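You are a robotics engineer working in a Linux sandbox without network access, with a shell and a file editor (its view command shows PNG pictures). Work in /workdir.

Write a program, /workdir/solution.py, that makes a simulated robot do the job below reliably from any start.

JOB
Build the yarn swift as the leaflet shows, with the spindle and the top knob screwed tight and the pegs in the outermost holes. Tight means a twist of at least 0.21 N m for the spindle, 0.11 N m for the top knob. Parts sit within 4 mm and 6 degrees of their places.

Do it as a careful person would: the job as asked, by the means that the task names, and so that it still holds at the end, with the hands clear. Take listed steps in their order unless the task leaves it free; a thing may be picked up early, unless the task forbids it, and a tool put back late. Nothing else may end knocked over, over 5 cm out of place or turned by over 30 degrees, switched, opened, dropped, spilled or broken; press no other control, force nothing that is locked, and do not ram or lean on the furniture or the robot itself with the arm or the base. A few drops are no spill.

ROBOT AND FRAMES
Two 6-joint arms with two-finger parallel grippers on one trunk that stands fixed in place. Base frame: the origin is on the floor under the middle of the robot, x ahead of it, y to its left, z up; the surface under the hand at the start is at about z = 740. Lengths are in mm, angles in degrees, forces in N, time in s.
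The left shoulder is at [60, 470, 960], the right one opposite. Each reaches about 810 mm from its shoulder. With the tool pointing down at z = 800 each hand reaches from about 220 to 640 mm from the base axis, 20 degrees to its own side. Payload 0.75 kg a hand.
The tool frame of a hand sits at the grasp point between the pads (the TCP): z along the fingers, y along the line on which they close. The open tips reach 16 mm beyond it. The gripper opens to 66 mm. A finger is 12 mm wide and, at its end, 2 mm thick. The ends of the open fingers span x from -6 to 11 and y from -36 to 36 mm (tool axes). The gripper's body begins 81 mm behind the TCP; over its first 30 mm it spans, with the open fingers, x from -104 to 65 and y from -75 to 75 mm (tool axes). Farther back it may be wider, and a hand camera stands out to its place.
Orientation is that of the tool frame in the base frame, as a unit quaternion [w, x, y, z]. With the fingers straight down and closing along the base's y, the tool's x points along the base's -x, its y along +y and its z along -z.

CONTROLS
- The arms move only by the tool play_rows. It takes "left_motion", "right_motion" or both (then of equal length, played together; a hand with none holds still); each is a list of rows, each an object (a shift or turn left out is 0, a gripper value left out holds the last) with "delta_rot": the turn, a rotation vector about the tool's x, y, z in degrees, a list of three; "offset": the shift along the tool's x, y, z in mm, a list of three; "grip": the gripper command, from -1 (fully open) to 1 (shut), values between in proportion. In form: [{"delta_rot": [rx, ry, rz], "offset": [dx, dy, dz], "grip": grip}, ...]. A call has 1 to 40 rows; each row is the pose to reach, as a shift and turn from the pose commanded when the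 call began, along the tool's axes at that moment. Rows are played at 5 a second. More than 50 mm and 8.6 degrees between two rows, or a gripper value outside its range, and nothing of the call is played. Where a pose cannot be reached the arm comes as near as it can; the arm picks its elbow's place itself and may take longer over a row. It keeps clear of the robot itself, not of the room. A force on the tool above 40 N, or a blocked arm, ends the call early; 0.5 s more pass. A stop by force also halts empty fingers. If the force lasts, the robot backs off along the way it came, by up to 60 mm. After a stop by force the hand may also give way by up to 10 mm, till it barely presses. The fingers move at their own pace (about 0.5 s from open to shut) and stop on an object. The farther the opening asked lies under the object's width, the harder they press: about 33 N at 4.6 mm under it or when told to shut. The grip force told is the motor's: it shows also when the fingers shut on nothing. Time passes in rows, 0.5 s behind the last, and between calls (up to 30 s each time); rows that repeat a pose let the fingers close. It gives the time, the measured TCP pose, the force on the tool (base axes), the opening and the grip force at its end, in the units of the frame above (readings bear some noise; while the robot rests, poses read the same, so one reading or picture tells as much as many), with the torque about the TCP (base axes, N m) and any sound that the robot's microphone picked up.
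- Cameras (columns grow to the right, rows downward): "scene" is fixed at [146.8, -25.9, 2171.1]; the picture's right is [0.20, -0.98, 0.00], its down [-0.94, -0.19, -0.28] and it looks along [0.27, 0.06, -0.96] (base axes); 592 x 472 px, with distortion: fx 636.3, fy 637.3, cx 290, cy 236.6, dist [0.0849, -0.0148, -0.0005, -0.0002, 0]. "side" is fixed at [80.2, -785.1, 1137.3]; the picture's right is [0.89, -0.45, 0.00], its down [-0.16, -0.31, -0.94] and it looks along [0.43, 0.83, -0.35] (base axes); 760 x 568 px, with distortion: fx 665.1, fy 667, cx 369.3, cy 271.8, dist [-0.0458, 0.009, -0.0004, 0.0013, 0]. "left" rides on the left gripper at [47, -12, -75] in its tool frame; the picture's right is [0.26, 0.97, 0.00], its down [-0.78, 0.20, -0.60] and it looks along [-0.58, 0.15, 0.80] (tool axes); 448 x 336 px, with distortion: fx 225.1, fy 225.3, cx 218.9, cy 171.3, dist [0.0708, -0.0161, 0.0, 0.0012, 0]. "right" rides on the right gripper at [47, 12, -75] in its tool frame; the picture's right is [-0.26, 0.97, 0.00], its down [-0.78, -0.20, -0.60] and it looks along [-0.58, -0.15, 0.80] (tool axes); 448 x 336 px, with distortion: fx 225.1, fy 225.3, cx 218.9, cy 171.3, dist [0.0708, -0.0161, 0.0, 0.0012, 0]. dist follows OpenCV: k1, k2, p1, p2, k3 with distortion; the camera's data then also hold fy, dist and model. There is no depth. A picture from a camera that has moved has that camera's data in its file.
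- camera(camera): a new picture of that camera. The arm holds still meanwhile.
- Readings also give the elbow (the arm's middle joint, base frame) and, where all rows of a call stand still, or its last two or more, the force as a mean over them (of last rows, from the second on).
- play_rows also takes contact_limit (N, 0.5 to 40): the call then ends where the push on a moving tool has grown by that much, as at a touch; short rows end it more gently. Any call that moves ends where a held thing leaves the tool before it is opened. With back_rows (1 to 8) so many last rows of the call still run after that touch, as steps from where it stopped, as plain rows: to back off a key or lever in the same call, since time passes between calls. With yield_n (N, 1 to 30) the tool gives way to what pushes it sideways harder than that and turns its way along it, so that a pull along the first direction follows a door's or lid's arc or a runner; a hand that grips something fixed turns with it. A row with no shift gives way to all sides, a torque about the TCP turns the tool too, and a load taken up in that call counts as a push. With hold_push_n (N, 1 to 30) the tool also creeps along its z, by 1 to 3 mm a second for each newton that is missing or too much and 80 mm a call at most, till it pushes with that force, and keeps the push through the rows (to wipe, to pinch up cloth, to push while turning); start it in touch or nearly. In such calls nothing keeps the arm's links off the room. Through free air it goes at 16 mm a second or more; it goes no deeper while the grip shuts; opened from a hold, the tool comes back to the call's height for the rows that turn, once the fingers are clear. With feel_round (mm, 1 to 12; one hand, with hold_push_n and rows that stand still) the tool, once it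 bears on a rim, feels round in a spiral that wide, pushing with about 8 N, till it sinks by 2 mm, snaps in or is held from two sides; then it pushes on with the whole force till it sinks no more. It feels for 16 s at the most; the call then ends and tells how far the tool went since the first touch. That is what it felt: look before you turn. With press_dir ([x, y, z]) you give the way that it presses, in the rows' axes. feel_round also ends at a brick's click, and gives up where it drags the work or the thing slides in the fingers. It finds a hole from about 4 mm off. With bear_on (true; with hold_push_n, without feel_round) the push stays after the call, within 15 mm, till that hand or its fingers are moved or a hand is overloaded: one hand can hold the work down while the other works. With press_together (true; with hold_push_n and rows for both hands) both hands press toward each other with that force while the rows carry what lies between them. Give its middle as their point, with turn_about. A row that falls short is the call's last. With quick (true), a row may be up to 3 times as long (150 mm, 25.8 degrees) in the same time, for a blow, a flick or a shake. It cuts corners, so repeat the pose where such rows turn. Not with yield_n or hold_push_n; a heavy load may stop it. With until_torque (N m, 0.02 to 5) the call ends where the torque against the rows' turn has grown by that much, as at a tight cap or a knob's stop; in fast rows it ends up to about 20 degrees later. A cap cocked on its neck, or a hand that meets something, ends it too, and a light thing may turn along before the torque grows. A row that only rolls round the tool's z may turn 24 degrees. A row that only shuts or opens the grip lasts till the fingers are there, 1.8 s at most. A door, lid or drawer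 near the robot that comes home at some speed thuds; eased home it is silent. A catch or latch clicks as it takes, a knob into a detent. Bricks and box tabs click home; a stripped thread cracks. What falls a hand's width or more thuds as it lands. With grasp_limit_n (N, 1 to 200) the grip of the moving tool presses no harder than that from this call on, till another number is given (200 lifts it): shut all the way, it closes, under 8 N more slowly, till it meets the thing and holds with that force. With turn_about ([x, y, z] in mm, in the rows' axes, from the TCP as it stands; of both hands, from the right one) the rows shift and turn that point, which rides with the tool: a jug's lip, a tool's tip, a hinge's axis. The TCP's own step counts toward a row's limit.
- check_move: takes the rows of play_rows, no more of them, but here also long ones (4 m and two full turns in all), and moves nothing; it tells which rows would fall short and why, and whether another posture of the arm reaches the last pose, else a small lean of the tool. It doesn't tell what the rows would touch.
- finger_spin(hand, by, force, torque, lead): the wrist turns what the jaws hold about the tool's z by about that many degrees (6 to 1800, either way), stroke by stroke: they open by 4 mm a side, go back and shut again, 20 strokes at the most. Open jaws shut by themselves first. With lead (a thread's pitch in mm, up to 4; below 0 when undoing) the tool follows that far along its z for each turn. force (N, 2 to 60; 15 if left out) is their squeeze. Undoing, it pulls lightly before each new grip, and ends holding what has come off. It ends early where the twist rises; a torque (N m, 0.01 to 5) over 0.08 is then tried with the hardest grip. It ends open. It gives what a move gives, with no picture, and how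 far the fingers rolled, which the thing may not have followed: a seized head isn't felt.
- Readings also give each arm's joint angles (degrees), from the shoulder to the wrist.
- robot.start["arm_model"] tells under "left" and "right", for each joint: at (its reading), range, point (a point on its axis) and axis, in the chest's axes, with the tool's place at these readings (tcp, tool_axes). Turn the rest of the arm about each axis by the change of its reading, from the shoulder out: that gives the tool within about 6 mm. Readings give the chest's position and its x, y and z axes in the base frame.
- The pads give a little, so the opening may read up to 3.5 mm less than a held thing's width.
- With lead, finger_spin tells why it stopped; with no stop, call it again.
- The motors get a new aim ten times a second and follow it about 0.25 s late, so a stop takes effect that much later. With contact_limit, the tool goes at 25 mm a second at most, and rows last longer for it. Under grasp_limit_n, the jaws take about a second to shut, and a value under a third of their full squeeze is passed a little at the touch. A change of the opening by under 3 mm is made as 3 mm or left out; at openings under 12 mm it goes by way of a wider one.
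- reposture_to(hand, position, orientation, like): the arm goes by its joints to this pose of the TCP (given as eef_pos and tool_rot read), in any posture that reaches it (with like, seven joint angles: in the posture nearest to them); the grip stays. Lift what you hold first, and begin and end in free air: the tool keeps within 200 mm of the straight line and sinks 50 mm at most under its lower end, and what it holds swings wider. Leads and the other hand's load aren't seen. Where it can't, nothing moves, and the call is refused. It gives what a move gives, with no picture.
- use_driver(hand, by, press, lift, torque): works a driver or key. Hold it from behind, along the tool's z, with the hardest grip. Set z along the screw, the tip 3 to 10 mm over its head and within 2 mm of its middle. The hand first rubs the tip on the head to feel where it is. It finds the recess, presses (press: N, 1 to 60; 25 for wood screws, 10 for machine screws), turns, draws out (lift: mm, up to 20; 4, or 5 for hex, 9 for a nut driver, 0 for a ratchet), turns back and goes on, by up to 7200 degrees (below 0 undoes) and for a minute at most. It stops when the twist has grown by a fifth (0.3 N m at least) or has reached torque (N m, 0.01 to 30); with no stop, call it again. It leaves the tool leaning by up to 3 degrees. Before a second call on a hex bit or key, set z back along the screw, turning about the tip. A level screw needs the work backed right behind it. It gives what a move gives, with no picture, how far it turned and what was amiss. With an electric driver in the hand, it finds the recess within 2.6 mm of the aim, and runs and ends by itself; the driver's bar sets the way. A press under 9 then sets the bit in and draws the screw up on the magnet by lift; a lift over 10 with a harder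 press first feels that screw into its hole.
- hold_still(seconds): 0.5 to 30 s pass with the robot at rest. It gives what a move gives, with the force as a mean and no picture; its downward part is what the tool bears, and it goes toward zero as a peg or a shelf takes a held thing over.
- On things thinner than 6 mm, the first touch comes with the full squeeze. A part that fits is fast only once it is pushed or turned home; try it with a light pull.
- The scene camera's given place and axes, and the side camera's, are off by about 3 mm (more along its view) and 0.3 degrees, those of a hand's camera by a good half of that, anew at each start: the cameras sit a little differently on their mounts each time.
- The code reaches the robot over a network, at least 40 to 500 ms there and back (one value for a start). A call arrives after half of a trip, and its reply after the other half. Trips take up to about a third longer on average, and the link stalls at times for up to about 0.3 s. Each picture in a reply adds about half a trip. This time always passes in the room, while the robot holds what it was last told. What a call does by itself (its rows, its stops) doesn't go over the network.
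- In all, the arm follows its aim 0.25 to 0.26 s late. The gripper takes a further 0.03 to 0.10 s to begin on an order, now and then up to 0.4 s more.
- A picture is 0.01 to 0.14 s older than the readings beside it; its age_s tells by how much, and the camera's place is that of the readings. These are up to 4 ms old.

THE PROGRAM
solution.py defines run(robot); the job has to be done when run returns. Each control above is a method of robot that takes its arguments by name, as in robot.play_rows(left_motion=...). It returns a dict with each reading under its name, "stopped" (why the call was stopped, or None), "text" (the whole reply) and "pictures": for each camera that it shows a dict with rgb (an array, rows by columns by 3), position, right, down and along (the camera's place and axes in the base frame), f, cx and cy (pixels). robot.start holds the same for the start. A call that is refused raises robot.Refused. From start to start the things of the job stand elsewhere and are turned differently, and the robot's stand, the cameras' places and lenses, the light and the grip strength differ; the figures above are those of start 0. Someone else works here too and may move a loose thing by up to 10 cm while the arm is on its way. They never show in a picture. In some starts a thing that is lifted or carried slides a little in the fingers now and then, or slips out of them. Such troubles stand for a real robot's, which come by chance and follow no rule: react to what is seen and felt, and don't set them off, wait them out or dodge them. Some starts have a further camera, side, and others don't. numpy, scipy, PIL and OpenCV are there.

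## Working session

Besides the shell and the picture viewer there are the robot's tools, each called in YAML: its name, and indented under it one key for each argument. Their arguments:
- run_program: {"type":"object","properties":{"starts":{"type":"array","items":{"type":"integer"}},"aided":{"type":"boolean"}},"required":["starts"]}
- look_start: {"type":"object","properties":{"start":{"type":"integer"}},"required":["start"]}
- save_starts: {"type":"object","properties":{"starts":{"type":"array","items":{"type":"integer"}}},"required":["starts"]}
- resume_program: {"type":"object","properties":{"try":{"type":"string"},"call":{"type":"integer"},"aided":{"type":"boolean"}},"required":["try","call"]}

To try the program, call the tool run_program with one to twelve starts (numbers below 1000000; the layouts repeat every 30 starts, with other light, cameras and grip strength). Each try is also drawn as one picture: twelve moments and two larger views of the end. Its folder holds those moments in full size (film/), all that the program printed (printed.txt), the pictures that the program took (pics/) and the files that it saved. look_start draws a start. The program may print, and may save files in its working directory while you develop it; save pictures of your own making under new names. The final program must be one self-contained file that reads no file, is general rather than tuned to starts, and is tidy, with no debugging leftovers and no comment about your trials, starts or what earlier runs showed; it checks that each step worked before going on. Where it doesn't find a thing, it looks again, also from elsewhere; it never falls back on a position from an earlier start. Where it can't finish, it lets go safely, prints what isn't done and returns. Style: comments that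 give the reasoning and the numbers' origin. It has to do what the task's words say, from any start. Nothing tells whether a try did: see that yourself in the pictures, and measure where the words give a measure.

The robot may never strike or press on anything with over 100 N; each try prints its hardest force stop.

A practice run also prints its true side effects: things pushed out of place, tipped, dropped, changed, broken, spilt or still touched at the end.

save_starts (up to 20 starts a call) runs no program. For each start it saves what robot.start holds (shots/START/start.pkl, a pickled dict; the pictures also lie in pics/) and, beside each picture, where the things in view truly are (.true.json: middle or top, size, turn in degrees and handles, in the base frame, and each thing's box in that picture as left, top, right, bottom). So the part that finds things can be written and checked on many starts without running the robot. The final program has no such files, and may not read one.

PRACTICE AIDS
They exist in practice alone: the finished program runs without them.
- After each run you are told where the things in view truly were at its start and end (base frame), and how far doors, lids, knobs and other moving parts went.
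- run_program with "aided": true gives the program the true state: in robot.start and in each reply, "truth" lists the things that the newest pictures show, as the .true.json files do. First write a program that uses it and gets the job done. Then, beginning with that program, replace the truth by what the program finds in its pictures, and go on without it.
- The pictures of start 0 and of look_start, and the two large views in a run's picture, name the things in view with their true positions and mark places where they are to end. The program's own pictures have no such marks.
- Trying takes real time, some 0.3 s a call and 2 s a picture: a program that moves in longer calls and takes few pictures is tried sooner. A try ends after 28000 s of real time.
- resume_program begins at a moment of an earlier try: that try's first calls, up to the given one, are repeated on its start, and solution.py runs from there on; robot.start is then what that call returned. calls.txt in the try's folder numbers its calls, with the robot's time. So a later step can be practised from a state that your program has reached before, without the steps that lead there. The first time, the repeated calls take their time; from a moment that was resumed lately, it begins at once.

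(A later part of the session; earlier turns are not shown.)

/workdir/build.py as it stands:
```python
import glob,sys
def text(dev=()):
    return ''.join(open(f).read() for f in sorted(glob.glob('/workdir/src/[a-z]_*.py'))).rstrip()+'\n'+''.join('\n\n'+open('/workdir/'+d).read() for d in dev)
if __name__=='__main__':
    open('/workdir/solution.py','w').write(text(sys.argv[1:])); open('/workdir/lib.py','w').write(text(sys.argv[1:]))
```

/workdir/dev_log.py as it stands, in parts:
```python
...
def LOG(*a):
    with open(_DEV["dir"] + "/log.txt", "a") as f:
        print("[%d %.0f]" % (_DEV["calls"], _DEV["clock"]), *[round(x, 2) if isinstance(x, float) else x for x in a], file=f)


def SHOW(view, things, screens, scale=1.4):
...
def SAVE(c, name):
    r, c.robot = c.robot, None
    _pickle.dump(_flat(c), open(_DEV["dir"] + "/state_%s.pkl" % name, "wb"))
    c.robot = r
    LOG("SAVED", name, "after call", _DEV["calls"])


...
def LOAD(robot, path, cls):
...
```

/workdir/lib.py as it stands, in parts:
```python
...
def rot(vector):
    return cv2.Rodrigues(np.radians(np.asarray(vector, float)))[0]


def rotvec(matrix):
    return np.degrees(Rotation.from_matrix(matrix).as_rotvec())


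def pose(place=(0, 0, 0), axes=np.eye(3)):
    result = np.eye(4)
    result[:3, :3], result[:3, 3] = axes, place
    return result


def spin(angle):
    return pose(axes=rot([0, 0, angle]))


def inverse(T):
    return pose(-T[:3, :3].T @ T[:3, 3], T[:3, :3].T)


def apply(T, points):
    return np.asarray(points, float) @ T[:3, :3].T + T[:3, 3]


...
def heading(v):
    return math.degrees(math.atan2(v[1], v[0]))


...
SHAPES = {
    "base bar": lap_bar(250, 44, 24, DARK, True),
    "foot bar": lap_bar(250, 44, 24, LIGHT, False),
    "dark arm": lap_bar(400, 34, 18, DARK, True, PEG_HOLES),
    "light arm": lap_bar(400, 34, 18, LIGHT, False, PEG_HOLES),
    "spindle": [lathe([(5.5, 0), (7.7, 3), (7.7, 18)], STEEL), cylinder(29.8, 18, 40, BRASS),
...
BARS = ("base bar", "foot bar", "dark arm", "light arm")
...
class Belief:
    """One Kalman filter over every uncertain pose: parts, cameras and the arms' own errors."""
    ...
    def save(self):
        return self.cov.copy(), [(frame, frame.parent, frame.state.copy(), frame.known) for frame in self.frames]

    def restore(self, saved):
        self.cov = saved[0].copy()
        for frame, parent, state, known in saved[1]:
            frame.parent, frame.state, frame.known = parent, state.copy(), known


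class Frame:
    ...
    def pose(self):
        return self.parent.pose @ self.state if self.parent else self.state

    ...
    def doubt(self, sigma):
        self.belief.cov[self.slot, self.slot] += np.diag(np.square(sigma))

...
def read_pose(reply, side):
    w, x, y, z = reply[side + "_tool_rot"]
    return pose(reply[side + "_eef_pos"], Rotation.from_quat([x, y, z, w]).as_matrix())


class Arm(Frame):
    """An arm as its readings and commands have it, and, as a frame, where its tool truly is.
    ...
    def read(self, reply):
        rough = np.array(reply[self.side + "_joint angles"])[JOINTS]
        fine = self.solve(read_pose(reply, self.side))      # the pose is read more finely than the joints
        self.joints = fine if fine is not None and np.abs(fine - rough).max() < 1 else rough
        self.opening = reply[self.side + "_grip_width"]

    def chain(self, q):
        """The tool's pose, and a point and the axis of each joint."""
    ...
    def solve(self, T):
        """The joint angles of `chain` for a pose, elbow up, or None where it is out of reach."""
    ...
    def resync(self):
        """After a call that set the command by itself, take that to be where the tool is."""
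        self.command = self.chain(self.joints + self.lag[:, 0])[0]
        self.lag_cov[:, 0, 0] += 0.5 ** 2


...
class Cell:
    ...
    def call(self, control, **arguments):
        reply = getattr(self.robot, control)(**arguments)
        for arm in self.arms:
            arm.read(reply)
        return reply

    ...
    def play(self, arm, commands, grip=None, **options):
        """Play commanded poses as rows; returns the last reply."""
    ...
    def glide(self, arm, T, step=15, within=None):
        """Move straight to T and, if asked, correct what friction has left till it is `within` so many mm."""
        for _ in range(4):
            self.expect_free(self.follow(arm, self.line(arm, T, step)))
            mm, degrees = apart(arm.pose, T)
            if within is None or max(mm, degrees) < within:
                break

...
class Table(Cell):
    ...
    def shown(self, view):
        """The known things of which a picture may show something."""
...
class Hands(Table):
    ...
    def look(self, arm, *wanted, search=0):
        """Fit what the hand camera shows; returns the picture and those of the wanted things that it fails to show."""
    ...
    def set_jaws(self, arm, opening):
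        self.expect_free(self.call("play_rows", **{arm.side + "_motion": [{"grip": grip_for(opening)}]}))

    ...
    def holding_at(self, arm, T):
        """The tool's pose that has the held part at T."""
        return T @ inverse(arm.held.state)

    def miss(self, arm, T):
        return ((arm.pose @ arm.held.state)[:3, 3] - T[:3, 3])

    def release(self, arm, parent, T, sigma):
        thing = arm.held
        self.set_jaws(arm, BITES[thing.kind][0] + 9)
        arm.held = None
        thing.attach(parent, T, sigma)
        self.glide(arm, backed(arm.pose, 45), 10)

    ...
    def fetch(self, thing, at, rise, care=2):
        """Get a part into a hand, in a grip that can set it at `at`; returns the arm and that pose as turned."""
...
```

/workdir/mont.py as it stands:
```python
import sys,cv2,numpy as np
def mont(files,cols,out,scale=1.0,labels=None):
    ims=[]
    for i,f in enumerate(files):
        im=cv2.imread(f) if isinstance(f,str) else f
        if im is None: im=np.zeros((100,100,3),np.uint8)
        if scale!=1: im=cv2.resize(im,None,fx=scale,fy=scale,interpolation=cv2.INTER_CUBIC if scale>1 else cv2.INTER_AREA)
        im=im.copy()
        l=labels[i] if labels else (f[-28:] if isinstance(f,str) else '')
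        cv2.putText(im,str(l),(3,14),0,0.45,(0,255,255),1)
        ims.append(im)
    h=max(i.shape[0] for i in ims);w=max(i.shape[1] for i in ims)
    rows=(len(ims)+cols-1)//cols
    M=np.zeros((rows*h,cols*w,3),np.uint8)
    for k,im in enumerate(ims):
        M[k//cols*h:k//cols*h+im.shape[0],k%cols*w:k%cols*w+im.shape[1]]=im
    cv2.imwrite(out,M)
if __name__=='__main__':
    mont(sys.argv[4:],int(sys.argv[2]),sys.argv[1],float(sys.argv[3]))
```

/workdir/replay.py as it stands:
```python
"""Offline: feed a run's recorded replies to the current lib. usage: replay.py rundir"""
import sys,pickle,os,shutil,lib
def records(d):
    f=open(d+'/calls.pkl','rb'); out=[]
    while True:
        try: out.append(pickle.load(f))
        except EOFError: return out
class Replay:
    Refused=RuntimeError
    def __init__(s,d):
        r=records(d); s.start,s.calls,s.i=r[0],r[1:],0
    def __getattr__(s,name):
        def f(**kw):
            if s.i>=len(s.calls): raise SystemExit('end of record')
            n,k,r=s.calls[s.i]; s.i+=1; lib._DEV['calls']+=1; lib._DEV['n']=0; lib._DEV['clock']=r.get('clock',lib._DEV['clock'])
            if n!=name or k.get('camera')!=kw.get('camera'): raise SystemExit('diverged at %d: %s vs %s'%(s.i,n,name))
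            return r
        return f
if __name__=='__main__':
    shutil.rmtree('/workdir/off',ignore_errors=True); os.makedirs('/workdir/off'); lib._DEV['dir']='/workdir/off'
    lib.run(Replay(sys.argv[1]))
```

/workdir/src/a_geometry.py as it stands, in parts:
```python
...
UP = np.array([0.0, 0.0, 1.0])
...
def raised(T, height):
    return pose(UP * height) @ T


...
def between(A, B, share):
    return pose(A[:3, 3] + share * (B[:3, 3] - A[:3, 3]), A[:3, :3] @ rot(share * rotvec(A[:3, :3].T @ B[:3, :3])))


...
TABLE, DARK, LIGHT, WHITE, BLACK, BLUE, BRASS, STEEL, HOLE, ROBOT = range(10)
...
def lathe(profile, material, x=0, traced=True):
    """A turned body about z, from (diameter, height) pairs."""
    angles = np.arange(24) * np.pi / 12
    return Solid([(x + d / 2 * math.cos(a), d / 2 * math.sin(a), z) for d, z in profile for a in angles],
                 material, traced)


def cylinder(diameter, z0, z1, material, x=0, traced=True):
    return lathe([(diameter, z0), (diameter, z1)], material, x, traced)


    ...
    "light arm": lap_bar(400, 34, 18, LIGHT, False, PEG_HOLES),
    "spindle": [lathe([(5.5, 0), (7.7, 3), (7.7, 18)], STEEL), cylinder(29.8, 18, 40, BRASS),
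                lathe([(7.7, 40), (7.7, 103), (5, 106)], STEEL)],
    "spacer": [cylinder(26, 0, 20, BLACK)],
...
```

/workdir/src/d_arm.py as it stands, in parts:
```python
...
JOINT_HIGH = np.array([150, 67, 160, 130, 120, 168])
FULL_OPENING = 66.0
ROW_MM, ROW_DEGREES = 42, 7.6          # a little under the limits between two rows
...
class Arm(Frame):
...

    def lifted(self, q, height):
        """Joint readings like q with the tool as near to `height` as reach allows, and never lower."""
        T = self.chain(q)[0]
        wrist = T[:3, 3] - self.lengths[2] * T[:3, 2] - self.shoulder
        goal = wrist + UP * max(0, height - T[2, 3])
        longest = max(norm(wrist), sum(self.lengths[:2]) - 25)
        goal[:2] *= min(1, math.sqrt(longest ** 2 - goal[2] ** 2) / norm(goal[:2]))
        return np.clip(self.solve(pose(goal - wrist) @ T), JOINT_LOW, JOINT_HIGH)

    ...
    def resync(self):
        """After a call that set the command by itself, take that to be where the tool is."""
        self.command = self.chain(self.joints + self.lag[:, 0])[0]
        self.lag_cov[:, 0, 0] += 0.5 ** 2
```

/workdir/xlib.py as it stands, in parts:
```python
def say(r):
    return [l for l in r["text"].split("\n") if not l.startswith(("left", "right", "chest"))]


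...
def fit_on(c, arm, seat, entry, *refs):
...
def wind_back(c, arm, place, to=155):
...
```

```bash
cd /workdir && cat runs/014_start6/log.txt | cut -c1-400 | grep -v SAVED
```

```text
[114 240] back [-0.87 -0.45 -0.16] [ 34.15  43.52  75.83   1.73  60.88 154.73] 42.5
[115 250] spin {'by': 280, 'force': 15, 'torque': 0.3, 'lead': 1.25} ['clock: 249.9', 'fingers rolled: 280.0', 'strokes: 2'] [  33.89   43.58   75.63    1.67   60.95 -124.66] 44.6 [-0.09, -0.06, 0.05] [-5.9, 4.5, 0.0]
[115 250] moved [2.01 1.59 0.31] [ 0.11 -0.15 80.83]
[116 250] look left [('spindle', 74, 140), ('foot bar', 1, 96), ('base bar', 0, 92)]
[116 250] spindle [ 0.02 -0.13 11.82] [ -0.15   0.18 -29.97] [480.34 179.46 740.  ] 90.18
[118 260] back [ 2.41 -1.    0.64] [ 33.96  43.62  75.47   1.81  60.57 154.51] 44.6
[119 270] spin {'by': 280, 'force': 15, 'torque': 0.3, 'lead': 1.25} ['clock: 270.4', 'fingers rolled: 280.0', 'strokes: 2'] [  33.72   43.84   75.      1.57   61.09 -124.78] 44.8 [-0.02, -0.01, 0.09] [-6.5, 3.8, 0.7]
[119 270] moved [1.93 2.21 0.12] [-0.1   0.33 80.83]
[120 270] look left [('spindle', 71, 137), ('foot bar', 0, 97), ('base bar', 0, 84)]
[120 270] spindle [ 0.02 -0.13 11.82] [ -0.15   0.18 -29.97] [480.34 179.46 740.  ] 90.18
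[122 281] back [ 1.99 -1.38 -1.59] [ 33.93  43.95  75.29   2.1   60.62 154.49] 44.8
[123 291] spin {'by': 280, 'force': 15, 'torque': 0.3, 'lead': 1.25} ['clock: 290.9', 'fingers rolled: 280.0', 'strokes: 2'] [  33.85   43.85   75.56    1.85   60.93 -124.8 ] 45.2 [-0.02, -0.08, 0.06] [-6.0, 4.5, 0.9]
[123 291] moved [-1.17  2.53 -0.28] [ 0.54  0.49 80.67]
[124 291] look left [('spindle', 62, 140), ('foot bar', 0, 98), ('base bar', 1, 92)]
[124 291] spindle [ 0.02 -0.13 11.82] [ -0.15   0.18 -29.97] [480.34 179.46 740.  ] 90.18
[126 301] back [ 1.01 -1.09 -2.47] [ 34.05  43.87  75.65   1.84  60.36 154.99] 45.2
[127 312] spin {'by': 280, 'force': 15, 'torque': 0.3, 'lead': 1.25} ['clock: 311.5', 'fingers rolled: 280.0', 'strokes: 2'] [  34.06   43.71   76.1     1.68   60.2  -124.63] 44.6 [-0.09, -0.03, -0.01] [-0.4, 0.9, -1.9]
[127 312] moved [-1.19  1.31 -0.59] [-0.    0.21 80.3 ]
[128 312] look left [('spindle', 56, 139), ('foot bar', 0, 94), ('base bar', 2, 94)]
[128 312] spindle [ 0.02 -0.13 11.82] [ -0.15   0.18 -29.97] [480.34 179.46 740.  ] 90.18
[130 322] back [-0.28 -0.86 -1.07] [ 34.11  43.66  75.75   1.86  60.69 154.79] 44.6
[131 332] spin {'by': 280, 'force': 15, 'torque': 0.3, 'lead': 1.25} ['clock: 332.0', 'fingers rolled: 280.0', 'strokes: 2'] [  34.1    43.67   75.82    1.67   60.68 -124.57] 45.4 [-0.04, 0.02, 0.1] [1.1, -1.0, -0.5]
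[131 332] moved [ 0.01  0.7  -0.39] [ 0.21 -0.   80.56]
[132 332] look left [('spindle', 59, 139), ('foot bar', 4, 94), ('base bar', 1, 115)]
[132 332] spindle [ 0.02 -0.13 11.82] [ -0.15   0.18 -29.97] [480.34 179.46 740.  ] 90.18
[134 342] back [-0.69 -0.75 -0.78] [ 34.08  43.56  75.89   1.99  60.65 154.38] 45.4
[135 353] spin {'by': 280, 'force': 15, 'torque': 0.3, 'lead': 1.25} ['clock: 352.7', 'fingers rolled: 280.0', 'strokes: 2'] [  34.     43.56   75.95    1.96   60.42 -124.82] 45.4 [0.08, 0.05, 0.02] [1.8, -1.9, -0.8]
[135 353] moved [ 0.79  0.38 -0.3 ] [ 0.01  0.2  80.87]
[136 353] look left [('spindle', 72, 145), ('foot bar', 6, 96), ('base bar', 7, 100)]
[136 353] spindle [ 0.02 -0.13 11.82] [ -0.15   0.18 -29.97] [480.34 179.46 740.  ] 90.18
[138 363] back [0.65 0.55 1.05] [ 34.    43.59  75.42   1.61  61.34 154.82] 45.4
[139 373] spin {'by': 280, 'force': 15, 'torque': 0.3, 'lead': 1.25} ['clock: 373.2', 'fingers rolled: 280.0', 'strokes: 2'] [  34.07   43.63   75.39    1.48   61.31 -124.49] 44.6 [-0.01, -0.12, 0.08] [-5.4, 3.9, -0.5]
[139 373] moved [ 0.01 -0.31 -0.19] [ 0.22 -0.43 80.56]
[140 373] look left [('spindle', 66, 140), ('foot bar', 3, 97), ('base bar', 0, 95)]
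[140 373] spindle [ 0.02 -0.13 11.82] [ -0.15   0.18 -29.97] [480.34 179.46 740.  ] 90.18
[140 373] cpu 1.55
```

```bash
cd /workdir && python3 mont.py v/a.png 4 0.55 runs/014_start6/fit*.jpg
```

```text
(no output)
```

View /workdir/v/a.png

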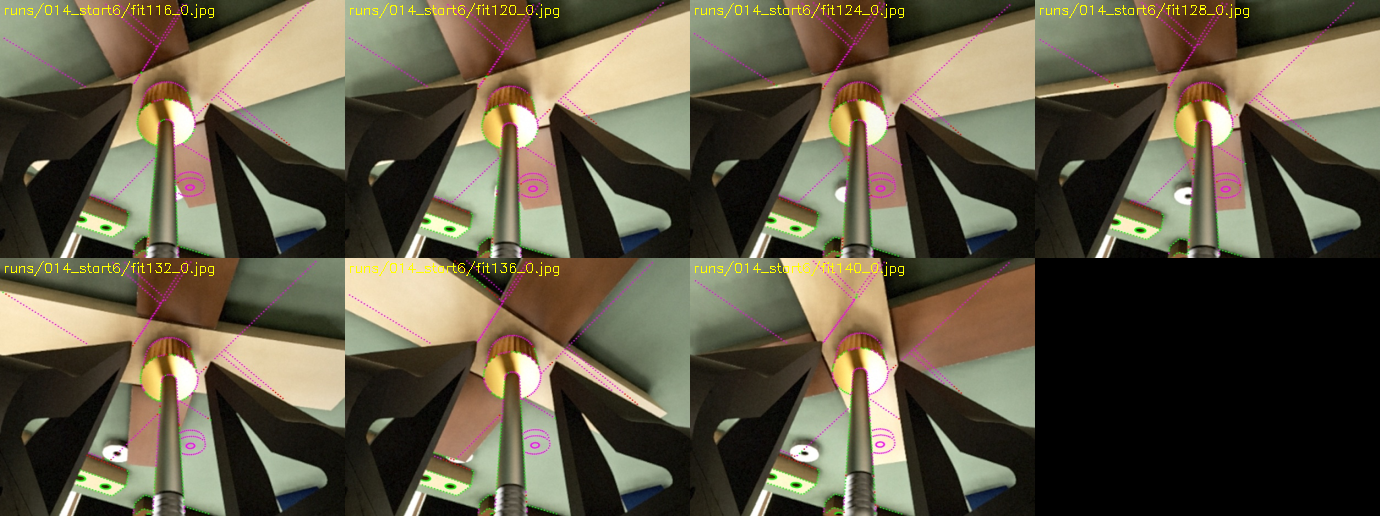

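```bash
cd /workdir && cat >> xlib.py <<'EOF'


def roll(c, arm, by, step, **options):
    n = max(1, math.ceil(abs(by) / step))
    rows = [{"delta_rot": [0, 0, by * (i + 1) / n]} for i in range(n)]
    before, q = arm.pose, arm.joints
    r = c.call("play_rows", **{arm.side + "_motion": rows}, **options)
    arm.resync()
    LOG("roll", by, options, say(r), "j6", arm.joints[5] - q[5], "d", arm.pose[:3, 3] - before[:3, 3], arm.opening, r[arm.side + "_torque"], r[arm.side + "_contact_force"])
    return r
EOF
cat > x5.py <<'EOF'
def run(robot):
    c = LOAD(robot, "/workdir/runs/012_start6/state_over.pkl", Hands)
    base, foot, spindle = c.part["base bar"], c.part["foot bar"], c.part["spindle"]
    arm = c.left

    def see():
        base.doubt([2, 2, 0, 0, 0, 5]); spindle.doubt([0, 0, 2, .5, .5, 0])
        c.look(arm, spindle, foot, base)
        LOG("spindle", spindle.state[:3, 3], rotvec(spindle.state[:3, :3]), base.place, heading(base.pose[:, 0]), "in tool", (inverse(arm.pose) @ spindle.pose @ pose([0, 0, 30]))[:3, 3])

    for i in range(7):
        wind_back(c, arm, apply(spindle.pose, [0, 0, 39]))
        see()
        c.set_jaws(arm, 0)
        roll(c, arm, 0, 1, hold_push_n=12)
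        r = roll(c, arm, 290, 15, hold_push_n=12, until_torque=0.12)
        see()
        if r["stopped"]:
            break
        c.set_jaws(arm, 40)
    SAVE(c, "snug")
    for i in range(8):
        r = roll(c, arm, 4, 2, hold_push_n=12)
        if abs(r["left_torque"][2]) > 0.5:
            break
    see()
    c.set_jaws(arm, 40)
    see()
EOF
python3 build.py xlib.py x5.py dev_log.py
```

```text
(no output)
```

resume_program:
  try: "012_start6"
  call: 113

```text
start 6: the program ran to its end; ended at 280 s after 25 calls; force stops 0; side effects: ys foot is still touched; picture: runs/015_start6/film.png
truly, at the start (base frame, mm): swift base bar middle [568.0, 96.0, 752.0], turned -96.0 degrees; swift foot bar middle [383.0, 363.0, 752.0], turned -84.0 degrees; spacer middle [229.0, 379.0, 750.0], turned 30.0 degrees; thick washer middle [496.0, -75.0, 744.0], turned 164.0 degrees; swift arm middle [265.0, -143.0, 749.0], turned 95.0 degrees; swift arm middle [297.0, 312.0, 749.0], turned -92.0 degrees; thick washer middle [406.0, 92.0, 744.0], turned 77.0 degrees; yarn peg middle [411.0, -124.0, 807.0], turned -102.0 degrees; yarn peg middle [401.0, -171.0, 807.0], turned -102.0 degrees; yarn peg middle [392.0, -217.0, 807.0], turned -102.0 degrees; yarn peg middle [382.0, -264.0, 807.0], turned -102.0 degrees; spindle middle [564.0, 322.0, 755.0], turned -69.0 degrees; top knob middle [468.0, 377.0, 752.0], turned 153.0 degrees; peg block middle [396.0, -194.0, 755.0], turned -102.0 degrees; spindle block middle [468.0, 490.0, 754.0], turned -90.0 degrees; leaflet middle [759.0, 101.0, 873.0], turned -80.0 degrees
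truly, at the end (base frame, mm): swift base bar middle [480.0, 177.0, 752.0], turned -91.0 degrees; swift foot bar middle [479.0, 177.0, 752.0], turned 179.0 degrees; spacer middle [229.0, 379.0, 750.0], turned 30.0 degrees; thick washer middle [496.0, -75.0, 744.0], turned 164.0 degrees; swift arm middle [265.0, -143.0, 749.0], turned 95.0 degrees; swift arm middle [297.0, 312.0, 749.0], turned -92.0 degrees; thick washer middle [406.0, 92.0, 744.0], turned 77.0 degrees; yarn peg middle [411.0, -124.0, 807.0], turned -102.0 degrees; yarn peg middle [401.0, -171.0, 807.0], turned -102.0 degrees; yarn peg middle [392.0, -217.0, 807.0], turned -102.0 degrees; yarn peg middle [382.0, -264.0, 807.0], turned -102.0 degrees; spindle middle [480.0, 177.0, 803.0], turned 47.0 degrees; top knob middle [468.0, 377.0, 752.0], turned 153.0 degrees; leaflet middle [759.0, 101.0, 873.0], turned -80.0 degrees; spindle block middle [468.0, 490.0, 754.0], turned -90.0 degrees; cork brake ring middle [328.0, -580.0, 744.0], turned -90.0 degrees
```

```bash
cd /workdir && cat runs/015_start6/log.txt | cut -c1-300 | grep -v "look left"
```

```text
[114 240] back [ 0.03 -1.08 -1.25] [ 34.2   43.58  75.73   1.58  60.69 155.11] 42.5
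[115 240] spindle [ 0.05 -0.05 11.75] [ -0.02  -0.05 -29.97] [480.15 180.07 739.99] 90.14 in tool [-1.53 -0.57  8.34]
[117 243] roll 0 {'hold_push_n': 12} ['clock: 242.7'] j6 0.12 d [ 0.4  -0.31  0.01] 28.4 [0.23, 0.13, 0.07] [-1.0, 0.1, 0.0]
[118 248] roll 290 {'hold_push_n': 12, 'until_torque': 0.12} ['clock: 247.7'] j6 -289.67 d [ 5.32 -2.32 -2.  ] 28.4 [0.04, 0.26, 0.09] [-5.5, 3.3, 14.2]
[119 248] spindle [ 0.05 -0.05 11.75] [ -0.02  -0.05 -29.97] [480.15 180.07 739.99] 90.14 in tool [-4.14 -4.58  6.21]
[122 261] back [ -3.13  -3.14 -10.2 ] [ 34.5   44.47  75.99   1.77  60.   154.28] 40.5
[123 261] spindle [ 0.18  0.3  10.45] [  0.34  -0.33 -29.97] [481.38 180.06 739.99] 89.53 in tool [-0.31 -5.33  0.22]
[125 264] roll 0 {'hold_push_n': 12} ['clock: 263.6'] j6 -0.01 d [ 0.1 -0.  -0.2] 29.2 [0.1, 0.26, -0.01] [0.5, 0.3, 10.1]
[126 266] STOPPED play_rows stopped in row 4 (left hand): the torque grew by the amount asked; the commanded pose is now the measured one
[126 266] roll 290 {'hold_push_n': 12, 'until_torque': 0.12} ['clock: 266.0', 'stopped in row 4 (left hand): the torque grew by the amount asked; the commanded pose is now the measured one'] j6 -46.8 d [ 0.67 -0.63 -0.1 ] 29.2 [-0.15, -0.29, -0.26] [-3.1, 0.0, 0.8]
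[127 266] spindle [ 0.35  0.27 10.22] [  0.4   -0.59 -29.97] [478.85 178.61 739.99] 89.54 in tool [0.08 0.32 0.44]
[127 266] SAVED snug after call 127
[128 268] roll 4 {'hold_push_n': 12} ['clock: 268.1'] j6 -3.39 d [ 0.79  0.08 -0.39] 29.2 [0.29, 0.22, 0.13] [-4.3, 3.3, 10.9]
[129 269] roll 4 {'hold_push_n': 12} ['clock: 269.3'] j6 -3.76 d [ 0.29 -0.2  -0.  ] 29.2 [0.2, 0.45, 0.16] [-7.5, 4.3, 14.0]
[130 271] roll 4 {'hold_push_n': 12} ['clock: 270.6'] j6 -3.82 d [ 0.1  -0.11  0.01] 29.2 [0.12, 0.35, 0.12] [-7.3, 4.1, 12.3]
[131 272] roll 4 {'hold_push_n': 12} ['clock: 271.9'] j6 -3.76 d [ 0.11 -0.01  0.01] 29.2 [0.17, 0.43, 0.17] [-7.3, 4.7, 13.4]
[132 273] roll 4 {'hold_push_n': 12} ['clock: 273.2'] j6 -3.47 d [-0.11 -0.2  -0.  ] 29.0 [0.21, 0.46, 0.39] [-7.3, 4.7, 14.1]
[133 274] roll 4 {'hold_push_n': 12} ['clock: 274.5'] j6 -3.89 d [ 0.  -0.1 -0. ] 29.0 [0.22, 0.5, 0.39] [-7.2, 4.4, 13.5]
[134 276] roll 4 {'hold_push_n': 12} ['clock: 275.8'] j6 -4.02 d [ 0.1  -0.11  0.  ] 29.0 [0.28, 0.56, 0.4] [-7.9, 4.7, 14.6]
[135 277] roll 4 {'hold_push_n': 12} ['clock: 277.1'] j6 -4.28 d [ 0.19 -0.2  -0.01] 29.0 [0.28, 0.6, 0.47] [-4.0, 2.7, 14.3]
[136 277] spindle [ 0.2  -0.16 10.27] [ -0.01  -0.66 -29.97] [479.9  177.8  739.99] 89.21 in tool [0.29 0.52 0.39]
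[138 279] spindle [-0.04 -0.34 10.36] [ -0.22  -0.5  -29.96] [479.62 178.09 739.99] 89.18 in tool [0.27 3.63 0.73]
[138 279] cpu 1.14
```

```bash
cd /workdir && cat > t13.py <<'EOF'
from devtools import *
from replay import records
for d in ['runs/008_start6','runs/007_start0','runs/007_start10','runs/007_start14','runs/007_start27']:
    R=records(d); b=Belief()
    for side in ('left','right'):
        a=Arm(b,R[0],side); cmd=read_pose(R[0],side); X=[];Y=[]
        for n,kw,r in R[1:]:
            if n=='play_rows' and side+'_motion' in kw:
                row=kw[side+'_motion'][-1]
                cmd=cmd@pose(row.get('offset',[0,0,0]),rot(row.get('delta_rot',[0,0,0])))
                if r['stopped']: break
                a.read(r); qc=a.solve(cmd)
                T,P,A=a.chain(a.joints)
                F=np.array(r[side+'_contact_force']); M=np.array(r[side+'_torque'])
                tau=((np.cross((T[:3,3]-P)/1000,F)+M)*A).sum(1)
                X.append(qc-a.joints);Y.append(-tau)
        X=np.array(X);Y=np.array(Y)
        if len(X)>5:
            fit=[np.polyfit(X[:,i],Y[:,i],1) for i in range(6)]
            print(d[5:],side,len(X),'K',np.array([f[0] for f in fit]),'off',np.array([-f[1]/f[0] for f in fit]),'res',np.array([np.std(Y[:,i]-np.polyval(fit[i],X[:,i])) for i in range(6)]),'|tau|',np.abs(Y).mean(0))
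EOF
python3 t13.py
```

```text
008_start6 left 39 K [0.27 0.86 2.25 0.17 0.64 0.05] off [ 0.07 -0.36  0.31 -0.17 -0.42  0.05] res [0.49 1.52 1.55 0.2  1.41 0.04] |tau| [0.39 1.17 1.7  0.18 1.12 0.04]
008_start6 right 8 K [ 0.34 -0.37  5.39  0.24  0.08  0.1 ] off [ 0.79 -0.98 -0.44 -0.44  4.13  0.46] res [0.27 0.6  1.62 0.16 1.29 0.05] |tau| [0.26 0.62 2.11 0.16 1.22 0.08]Traceback (most recent call last):
  File "/workdir/t13.py", line 4, in <module>
    R=records(d); b=Belief()
  File "/workdir/replay.py", line 4, in records
    f=open(d+'/calls.pkl','rb'); out=[]
FileNotFoundError: [Errno 2] No such file or directory: 'runs/007_start0/calls.pkl'
```

```bash
cd /workdir && python3 - <<'EOF'
p='/workdir/src/d_arm.py'; s=open(p).read()
s=s.replace('''    def lifted(self, q, height):''','''    def pressing(self, q, force):
        """Joint readings past q by as much as makes the soft joints press straight down with a force."""
        T, points, axes = self.chain(q)
        return q + (np.cross(T[:3, 3] - points, -UP * force / 1000) * axes).sum(1) / STIFFNESS

    def lifted(self, q, height):''')
s=s.replace('''FULL_OPENING = 66.0''','''STIFFNESS = np.array([5, 5, 5, 1, 1, 0.45])       # N m a degree, from pressing on the table
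FULL_OPENING = 66.0''')
s=s.replace("self.command = self.chain(self.joints + self.lag[:, 0])[0]","self.command = self.chain(self.joints)[0]")
open(p,'w').write(s)
p='/workdir/src/a_geometry.py'; s=open(p).read()
s=s.replace('''(7.7, 18)], STEEL), cylinder(29.8, 18, 40, BRASS),
                lathe([(7.7, 40),''','''(7.7, 18.6)], STEEL), cylinder(29.8, 18.6, 40.6, BRASS),
                lathe([(7.7, 40.6),''')
open(p,'w').write(s)
EOF
cat >> xlib.py <<'EOF'


def wrist_to(c, arm, q, angle, grip=None, **options):
    """Command joints q with j6 going to `angle`."""
    start = arm.solve(arm.command)[5]
    n = int(abs(angle - start) / options.pop("step", 22)) + 1
    steps = [inverse(arm.command) @ arm.chain(np.r_[q[:5], start + (angle - start) * (i + 1) / n])[0] for i in range(n)]
    rows = [{"offset": D[:3, 3].tolist(), "delta_rot": rotvec(D[:3, :3]).tolist()} for D in steps]
    before, j = arm.pose, arm.joints
    r = c.call("play_rows", **{arm.side + "_motion": rows}, **options)
    arm.command = arm.command @ steps[-1]
    if r["stopped"]:
        arm.resync()
    LOG("wrist", round(angle, 1), options, say(r), "j6", arm.joints[5], "d", arm.pose[:3, 3] - before[:3, 3], arm.opening, r[arm.side + "_torque"], r[arm.side + "_contact_force"])
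    return r


def command(c, arm, q):
    r = c.play(arm, [between(arm.command, arm.chain(q)[0], s) for s in (0.5, 1)])
    LOG("command", arm.pose[:3, 3], r[arm.side + "_torque"], r[arm.side + "_contact_force"])
EOF
cat > x5.py <<'EOF'
def run(robot):
    c = LOAD(robot, "/workdir/runs/012_start6/state_over.pkl", Hands)
    base, foot, spindle = c.part["base bar"], c.part["foot bar"], c.part["spindle"]
    arm = c.left

    def see():
        base.doubt([3, 3, 0, 0, 0, 5]); spindle.doubt([0, 0, 1, .3, .3, 0])
        c.look(arm, spindle, foot, base, search=10)
        LOG("spindle", spindle.state[:3, 3], rotvec(spindle.state[:3, :3]), base.place, heading(base.pose[:, 0]), "in tool", (inverse(arm.pose) @ spindle.pose @ pose([0, 0, 30]))[:3, 3])

    c.glide(arm, raised(arm.pose, 3))
    q = arm.joints + arm.lag[:, 0]
    command(c, arm, q)
    for a in (65, 155):
        wrist_to(c, arm, q, a)
        c.set_jaws(arm, 0)
        c.set_jaws(arm, 40)
        see()
    for i in range(7):
        c.set_jaws(arm, 0)
        q = arm.pressing(arm.joints, 8)
        q += arm.lag[:, 0] + arm.lag[:, 1] * np.sign(q - arm.joints) * (np.abs(q - arm.joints) > 0.05)
        command(c, arm, q)
        r = wrist_to(c, arm, q, -150, until_torque=0.12, step=15)
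        see()
        if r["stopped"]:
            break
        q = arm.joints + arm.lag[:, 0]
        command(c, arm, q)
        c.set_jaws(arm, 40)
        wrist_to(c, arm, q, 155)
    SAVE(c, "snug")
    q = arm.pressing(arm.joints, 18)
    q += arm.lag[:, 0] + arm.lag[:, 1] * np.sign(q - arm.joints) * (np.abs(q - arm.joints) > 0.05)
    command(c, arm, q)
    a = arm.joints[5]
    for i in range(14):
        a -= 2
        r = wrist_to(c, arm, q, a)
        if abs(r["left_torque"][2]) > 0.5:
            break
    see()
    command(c, arm, arm.joints + arm.lag[:, 0])
    c.set_jaws(arm, 40)
    see()
    SAVE(c, "tight")
EOF
python3 build.py xlib.py x5.py dev_log.py
```

```text
(no output)
```

resume_program:
  try: "012_start6"
  call: 113

```text
start 6: the program ran to its end; ended at 372 s after 72 calls; force stops 0; side effects: none; picture: runs/016_start6/film.png
truly, at the start (base frame, mm): swift base bar middle [568.0, 96.0, 752.0], turned -96.0 degrees; swift foot bar middle [383.0, 363.0, 752.0], turned -84.0 degrees; spacer middle [229.0, 379.0, 750.0], turned 30.0 degrees; thick washer middle [496.0, -75.0, 744.0], turned 164.0 degrees; swift arm middle [265.0, -143.0, 749.0], turned 95.0 degrees; swift arm middle [297.0, 312.0, 749.0], turned -92.0 degrees; thick washer middle [406.0, 92.0, 744.0], turned 77.0 degrees; yarn peg middle [411.0, -124.0, 807.0], turned -102.0 degrees; yarn peg middle [401.0, -171.0, 807.0], turned -102.0 degrees; yarn peg middle [392.0, -217.0, 807.0], turned -102.0 degrees; yarn peg middle [382.0, -264.0, 807.0], turned -102.0 degrees; spindle middle [564.0, 322.0, 755.0], turned -69.0 degrees; top knob middle [468.0, 377.0, 752.0], turned 153.0 degrees; peg block middle [396.0, -194.0, 755.0], turned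 -102.0 degrees; spindle block middle [468.0, 490.0, 754.0], turned -90.0 degrees; leaflet middle [759.0, 101.0, 873.0], turned -80.0 degrees
truly, at the end (base frame, mm): swift base bar middle [481.0, 181.0, 752.0], turned -84.0 degrees; swift foot bar middle [481.0, 181.0, 752.0], turned -174.0 degrees; spacer middle [229.0, 379.0, 750.0], turned 30.0 degrees; thick washer middle [496.0, -75.0, 744.0], turned 164.0 degrees; swift arm middle [265.0, -143.0, 749.0], turned 95.0 degrees; swift arm middle [297.0, 312.0, 749.0], turned -92.0 degrees; thick washer middle [406.0, 92.0, 744.0], turned 77.0 degrees; yarn peg middle [411.0, -124.0, 807.0], turned -102.0 degrees; yarn peg middle [401.0, -171.0, 807.0], turned -102.0 degrees; yarn peg middle [392.0, -217.0, 807.0], turned -102.0 degrees; yarn peg middle [382.0, -264.0, 807.0], turned -102.0 degrees; spindle middle [481.0, 181.0, 798.0], turned 9.0 degrees; top knob middle [468.0, 377.0, 752.0], turned 153.0 degrees; leaflet middle [759.0, 101.0, 873.0], turned -80.0 degrees; spindle block middle [468.0, 490.0, 754.0], turned -90.0 degrees; cork brake ring middle [328.0, -580.0, 744.0], turned -90.0 degrees
```

```bash
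cd /workdir && cat runs/016_start6/log.txt | cut -c1-260 | grep -v "look left"
```

```text
[115 236] command [480.25 178.58 794.66] [-0.01, -0.04, 0.04] [-0.2, -0.6, -0.6]
[116 238] wrist 65 {} ['clock: 238.0'] j6 64.46 d [ 0.6  -0.22 -0.19] 42.5 [0.05, 0.07, -0.05] [3.8, -2.3, -0.4]
[119 241] spindle [-0.09 -0.13 11.9 ] [ -0.01   0.11 -29.97] [481.25 179.06 740.  ] 90.21 in tool [-1.27  0.1  12.87]
[120 243] wrist 155 {} ['clock: 243.2'] j6 153.97 d [ 0.16  0.39 -0.32] 40.3 [0.04, 0.01, -0.03] [2.4, -1.2, -0.5]
[123 246] spindle [-0.18 -0.08 11.66] [ -0.05  -0.06 -29.97] [480.46 179.22 739.99] 90.23 in tool [-0.47 -0.41 13.2 ]
[125 249] command [480.78 178.55 794.34] [0.15, -0.05, 0.0] [0.6, -0.9, 12.1]
[126 258] wrist -150 {'until_torque': 0.12} ['clock: 257.9'] j6 -149.34 d [ 0.1  -0.2  -1.01] 28.4 [0.22, 0.21, 0.12] [4.0, -3.1, 10.3]
[127 258] spindle [-0.24 -0.07 10.8 ] [  0.04  -0.01 -29.97] [480.55 178.85 740.  ] 90.29 in tool [-0.26 -0.06 12.4 ]
[128 260] command [480.47 178.55 793.46] [-0.12, -0.25, 0.03] [-3.9, 2.6, -2.7]
[130 265] wrist 155 {} ['clock: 264.9'] j6 154.02 d [-0.02 -0.4  -0.12] 40.3 [-0.01, 0.02, -0.04] [3.9, -2.5, -0.7]
[132 267] command [480.75 177.84 793.35] [-0.04, 0.19, -0.03] [1.4, -1.2, 10.5]
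[133 276] wrist -150 {'until_torque': 0.12} ['clock: 275.9'] j6 -149.43 d [ 0.4   0.99 -1.5 ] 28.4 [0.09, -0.01, 0.14] [2.4, -2.3, 10.0]
[134 276] spindle [-0.29  0.    9.73] [  0.12   0.08 -29.97] [479.71 178.8  740.  ] 90.34 in tool [-1.35  0.01 12.57]
[135 278] command [481.05 178.74 792.01] [-0.04, 0.05, -0.1] [3.4, -1.9, -0.1]
[137 283] wrist 155 {} ['clock: 282.9'] j6 154.03 d [ 0.37 -2.    0.87] 39.4 [0.01, -0.07, -0.1] [0.8, -0.1, -1.3]
[139 285] command [481.61 177.02 792.79] [-0.04, 0.2, -0.04] [1.7, -1.0, 10.3]
[140 294] wrist -150 {'until_torque': 0.12} ['clock: 294.5'] j6 -149.43 d [ 0.91  1.88 -1.58] 28.6 [0.25, 0.21, 0.11] [2.0, -1.4, 9.5]
[141 294] spindle [-0.31  0.11  8.64] [  0.24   0.15 -29.97] [480.05 178.92 740.  ] 90.17 in tool [-2.84 -0.04 12.7 ]
[142 296] command [482.12 179.12 791.3 ] [-0.13, 0.0, -0.03] [-3.5, 2.0, -0.1]
[144 302] wrist 155 {} ['clock: 301.5'] j6 154.18 d [ 0.19 -0.71  0.3 ] 39.4 [0.0, 0.03, -0.03] [0.5, -0.2, -0.8]
[146 304] command [482.03 178.52 791.6 ] [0.01, -0.14, -0.05] [-0.4, -1.1, 10.2]
[147 311] wrist -150 {'until_torque': 0.12} ['clock: 310.7'] j6 -149.2 d [ 0.4  1.4 -1.4] 28.8 [0.26, 0.16, 0.1] [0.5, -1.8, 6.9]
[148 311] spindle [-0.35  0.22  7.63] [  0.37   0.21 -29.97] [480.4  180.01 740.  ] 90.05 in tool [-2.28 -0.03 12.86]
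[149 313] command [482.03 180.02 790.17] [-0.18, -0.23, 0.04] [-2.6, 1.3, 0.1]
[151 318] wrist 155 {} ['clock: 317.9'] j6 154.36 d [-0.2  -0.69  0.39] 39.8 [-0.04, 0.09, -0.05] [0.8, -0.4, 0.0]
[153 320] command [482.24 179.71 790.49] [0.04, -0.13, 0.02] [-1.6, 0.9, 10.7]
[154 328] wrist -150 {'until_torque': 0.12} ['clock: 327.9'] j6 -149.39 d [ 0.19  1.3  -1.41] 29.2 [0.14, 0.22, 0.11] [1.3, -0.9, 7.9]
[155 328] spindle [-0.35  0.31  6.45] [  0.51   0.22 -29.97] [480.85 181.09 740.  ] 89.96 in tool [-1.66 -0.05 12.77]
[156 330] command [481.64 181.13 789.46] [-0.15, 0.06, 0.01] [-1.0, -0.4, -0.5]
[158 335] wrist 155 {} ['clock: 335.0'] j6 154.64 d [ 0.3  -0.01  0.31] 40.1 [0.05, 0.05, -0.06] [-1.2, 0.1, -0.3]
[160 338] command [482.33 180.61 789.36] [0.24, -0.15, 0.06] [2.6, -1.5, 10.3]
[161 343] wrist -150 {'until_torque': 0.12} ['clock: 342.7'] j6 -149.49 d [-0.2   1.02 -1.21] 29.0 [0.23, 0.16, 0.08] [1.5, -1.1, 10.4]
[162 343] spindle [-0.38  0.36  5.43] [  0.59   0.25 -29.97] [480.67 181.73 740.  ] 89.16 in tool [-1.47 -0.05 13.  ]
[163 345] command [481.92 181.73 788.31] [-0.08, 0.03, 0.0] [-0.7, -1.2, -0.8]
[165 350] wrist 155 {} ['clock: 349.6'] j6 154.2 d [-0.9  -0.47  0.28] 40.0 [0.0, -0.08, -0.09] [-3.7, 2.8, -1.2]
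[167 352] command [481.53 181.55 788.51] [0.03, -0.16, 0.01] [-1.1, -0.6, 12.4]
[168 354] STOPPED play_rows stopped in row 3 (left hand): the torque grew by the amount asked; the commanded pose is now the measured one
[168 354] wrist -150 {'until_torque': 0.12} ['clock: 353.7', 'stopped in row 3 (left hand): the torque grew by the amount asked; the commanded pose is now the measured one'] j6 131.93 d [-0.41 -0.3  -0.41] 29.2 [0.06, -0.12, -0.29] [-0.9, 0.5, 0.6]
[169 354] spindle [-0.38  0.36  5.43] [  0.59   0.25 -29.97] [480.67 181.73 740.  ] 89.16 in tool [-0.71  0.26 12.91]
[169 354] SAVED snug after call 169
[170 356] command [481.22 181.23 787.82] [-0.02, 0.15, -0.14] [4.7, -2.5, 17.2]
[171 357] wrist 130.7 {} ['clock: 356.9'] j6 132.69 d [-0.  -0.  -0.1] 29.2 [0.03, 0.07, 0.37] [4.3, -3.5, 17.1]
[172 358] wrist 128.7 {} ['clock: 358.0'] j6 130.63 d [-0.11  0.1  -0.3 ] 29.2 [0.05, 0.0, 0.42] [4.2, -3.8, 15.4]
[173 359] wrist 126.7 {} ['clock: 359.1'] j6 129.03 d [ 0.01  0.2  -0.19] 29.0 [0.03, -0.02, 0.33] [4.2, -3.5, 15.3]
[174 360] wrist 124.7 {} ['clock: 360.2'] j6 126.18 d [ 0.08  0.1  -0.51] 29.0 [0.09, 0.03, 0.25] [6.5, -3.7, 16.5]
[175 361] wrist 122.7 {} ['clock: 361.2'] j6 124.26 d [-0.09  0.3  -0.29] 29.0 [-0.05, -0.28, 0.24] [-2.1, -0.8, 15.6]
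[176 362] wrist 120.7 {} ['clock: 362.3'] j6 122.52 d [ 0.09  0.11 -0.41] 28.6 [-0.07, -0.13, 0.28] [2.3, -2.9, 15.4]
[177 363] wrist 118.7 {} ['clock: 363.4'] j6 120.09 d [ 0.01  0.18 -0.48] 28.4 [0.13, 0.01, 0.11] [6.0, -4.3, 15.4]
[178 365] wrist 116.7 {} ['clock: 364.6'] j6 118.33 d [-0.3  -0.09 -0.21] 28.4 [0.12, -0.05, 0.17] [5.5, -3.4, 16.4]
[179 366] wrist 114.7 {} ['clock: 365.6'] j6 117.01 d [-0.    0.19 -0.09] 28.4 [-0.12, -0.17, 0.41] [2.4, -2.6, 13.8]
[180 367] wrist 112.7 {} ['clock: 366.7'] j6 114.88 d [-0.02  0.11 -0.32] 28.4 [0.11, 0.03, 0.48] [7.0, -5.4, 15.4]
[181 368] wrist 110.7 {} ['clock: 367.8'] j6 113.17 d [ 0.   0.1 -0.1] 28.4 [-0.1, -0.19, 0.58] [1.1, -1.9, 13.5]
[182 368] spindle [-0.38  0.36  5.43] [  0.59   0.25 -29.97] [480.67 181.73 740.  ] 89.16 in tool [1.25 0.15 9.66]
[183 370] command [480.81 182.63 784.91] [0.01, 0.13, -0.27] [6.7, -5.0, 0.2]
[185 371] spindle [-0.38  0.36  5.43] [  0.59   0.25 -29.97] [480.67 181.73 740.  ] 89.16 in tool [1.55 0.53 9.71]
[185 371] SAVED tight after call 185
[185 371] cpu 2.52
```

```bash
cd /workdir && grep "look left" runs/016_start6/log.txt | tail -4; python3 mont.py v/a.png 2 0.9 $(ls runs/016_start6/fit*.jpg | tail -4)
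```

```text
[162 343] look left [('spindle', 84, 120), ('foot bar', 68, 81), ('base bar', 67, 93)]
[169 354] look left [('spindle', 80, 125), ('foot bar', 36, 109), ('base bar', 59, 89)]
[182 368] look left [('spindle', 67, 122), ('foot bar', 4, 100), ('base bar', 8, 105)]
[185 371] look left [('spindle', 71, 142), ('foot bar', 4, 103), ('base bar', 13, 113)]
```

View /workdir/v/a.png

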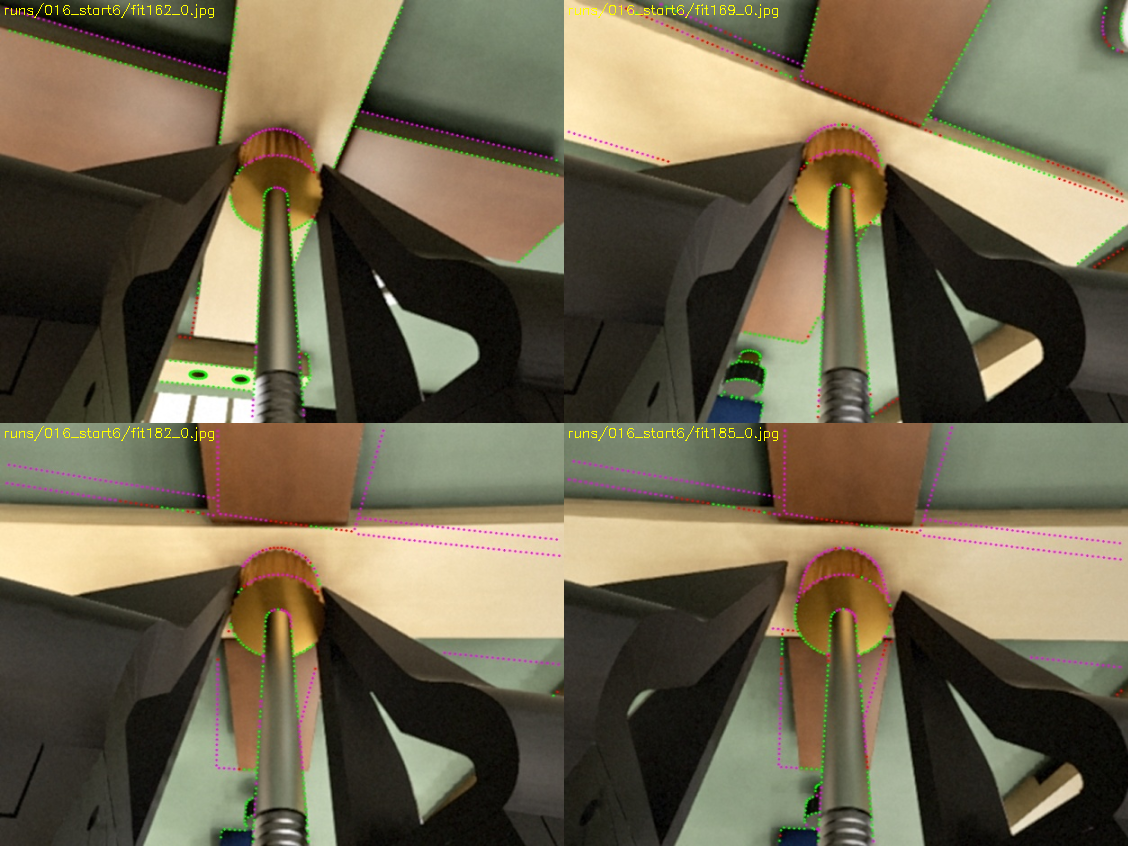

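```bash
cd /workdir && cat >> xlib.py <<'EOF'


def refit(c, arm, root, wanted, angles):
    view = c.view(arm.side)
    saved, best = c.belief.save(), (-1,)
    things, screens = c.shown(view), c.screens(view)
    for a in angles:
        root.state = root.state @ spin(a)
        c.belief.fit(view, things, screens, (10, 7, 5, 3, 3))
        best = max(best, (sum(t.seen for t in wanted), a, c.belief.save()), key=first)
        c.belief.restore(saved)
    c.belief.restore(best[2])
    LOG("refit", best[:2], root.place, heading(root.pose[:, 0])); SHOW(view, things, screens)


def stack(c, thing, parent, rel, entry, *refs, sink=3):
    arm, goal = c.fetch(thing, parent.pose @ rel, entry + 28)
    rel = inverse(parent.pose) @ goal
    seat = lambda: parent.pose @ rel
    fit_on(c, arm, seat, entry, *refs)
    c.glide(arm, c.holding_at(arm, raised(seat(), min(2, entry - 6))), 5)
    LOG("down", c.miss(arm, seat()))
    c.glide(arm, c.holding_at(arm, raised(seat(), -sink)), 3)
    LOG("seat", c.miss(arm, seat()))
    c.part["base bar"].doubt([1, 1, 0, 0, 0, 1])
    c.release(arm, parent, seat(), [.4, .4, 2, .5, .5, 2 if thing.kind in BARS else 0])
    c.look(arm, thing, *refs)
    LOG(thing.kind, thing.state[:3, 3], rotvec(thing.state[:3, :3]))
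EOF
cat > x6.py <<'EOF'
def run(robot):
    c = LOAD(robot, "/workdir/runs/016_start6/state_tight.pkl", Hands)
    for t in c.things:
        t.solids = SHAPES[t.kind]
    base, foot, spindle = c.part["base bar"], c.part["foot bar"], c.part["spindle"]
    arm = c.left
    c.glide(arm, raised(arm.pose, 90))
    refit(c, arm, base, [base, foot], (0, 6, -6))
    LOG("spindle", spindle.state[:3, 3])
    stack(c, c.part["spacer"], base, pose([0, 0, 46]), 65, base, foot)
    SAVE(c, "spacer")
    stack(c, c.washers[1], base, pose([0, 0, 66]), 45, base, foot)
    SAVE(c, "washer")
    stack(c, c.part["dark arm"], base, pose([0, 0, 74]), 37, base, foot)
    SAVE(c, "dark")
EOF
python3 build.py xlib.py x6.py dev_log.py
```

```text
(no output)
```

resume_program:
  try: "016_start6"
  call: 185

```text
start 6: the program ran to its end; ended at 538 s after 90 calls; force stops 0; side effects: none; picture: runs/017_start6/film.png
truly, at the start (base frame, mm): swift base bar middle [568.0, 96.0, 752.0], turned -96.0 degrees; swift foot bar middle [383.0, 363.0, 752.0], turned -84.0 degrees; spacer middle [229.0, 379.0, 750.0], turned 30.0 degrees; thick washer middle [496.0, -75.0, 744.0], turned 164.0 degrees; swift arm middle [265.0, -143.0, 749.0], turned 95.0 degrees; swift arm middle [297.0, 312.0, 749.0], turned -92.0 degrees; thick washer middle [406.0, 92.0, 744.0], turned 77.0 degrees; yarn peg middle [411.0, -124.0, 807.0], turned -102.0 degrees; yarn peg middle [401.0, -171.0, 807.0], turned -102.0 degrees; yarn peg middle [392.0, -217.0, 807.0], turned -102.0 degrees; yarn peg middle [382.0, -264.0, 807.0], turned -102.0 degrees; spindle middle [564.0, 322.0, 755.0], turned -69.0 degrees; top knob middle [468.0, 377.0, 752.0], turned 153.0 degrees; peg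 block middle [396.0, -194.0, 755.0], turned -102.0 degrees; spindle block middle [468.0, 490.0, 754.0], turned -90.0 degrees; leaflet middle [759.0, 101.0, 873.0], turned -80.0 degrees
truly, at the end (base frame, mm): swift base bar middle [481.0, 181.0, 752.0], turned -84.0 degrees; swift foot bar middle [481.0, 181.0, 752.0], turned -174.0 degrees; spacer middle [481.0, 182.0, 796.0], turned -55.0 degrees; thick washer middle [496.0, -75.0, 744.0], turned 164.0 degrees; swift arm middle [482.0, 181.0, 823.0], turned 96.0 degrees; swift arm middle [297.0, 312.0, 749.0], turned -92.0 degrees; thick washer middle [482.0, 181.0, 810.0], turned 119.0 degrees; yarn peg middle [411.0, -124.0, 807.0], turned -102.0 degrees; yarn peg middle [401.0, -171.0, 807.0], turned -102.0 degrees; yarn peg middle [392.0, -217.0, 807.0], turned -102.0 degrees; yarn peg middle [382.0, -264.0, 807.0], turned -102.0 degrees; spindle middle [481.0, 181.0, 798.0], turned 9.0 degrees; spindle block middle [468.0, 490.0, 754.0], turned -90.0 degrees; leaflet middle [759.0, 101.0, 873.0], turned -80.0 degrees; cork brake ring middle [328.0, -580.0, 744.0], turned -90.0 degrees; yarn guide post middle [458.0, -590.0, 808.0], turned -90.0 degrees
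```

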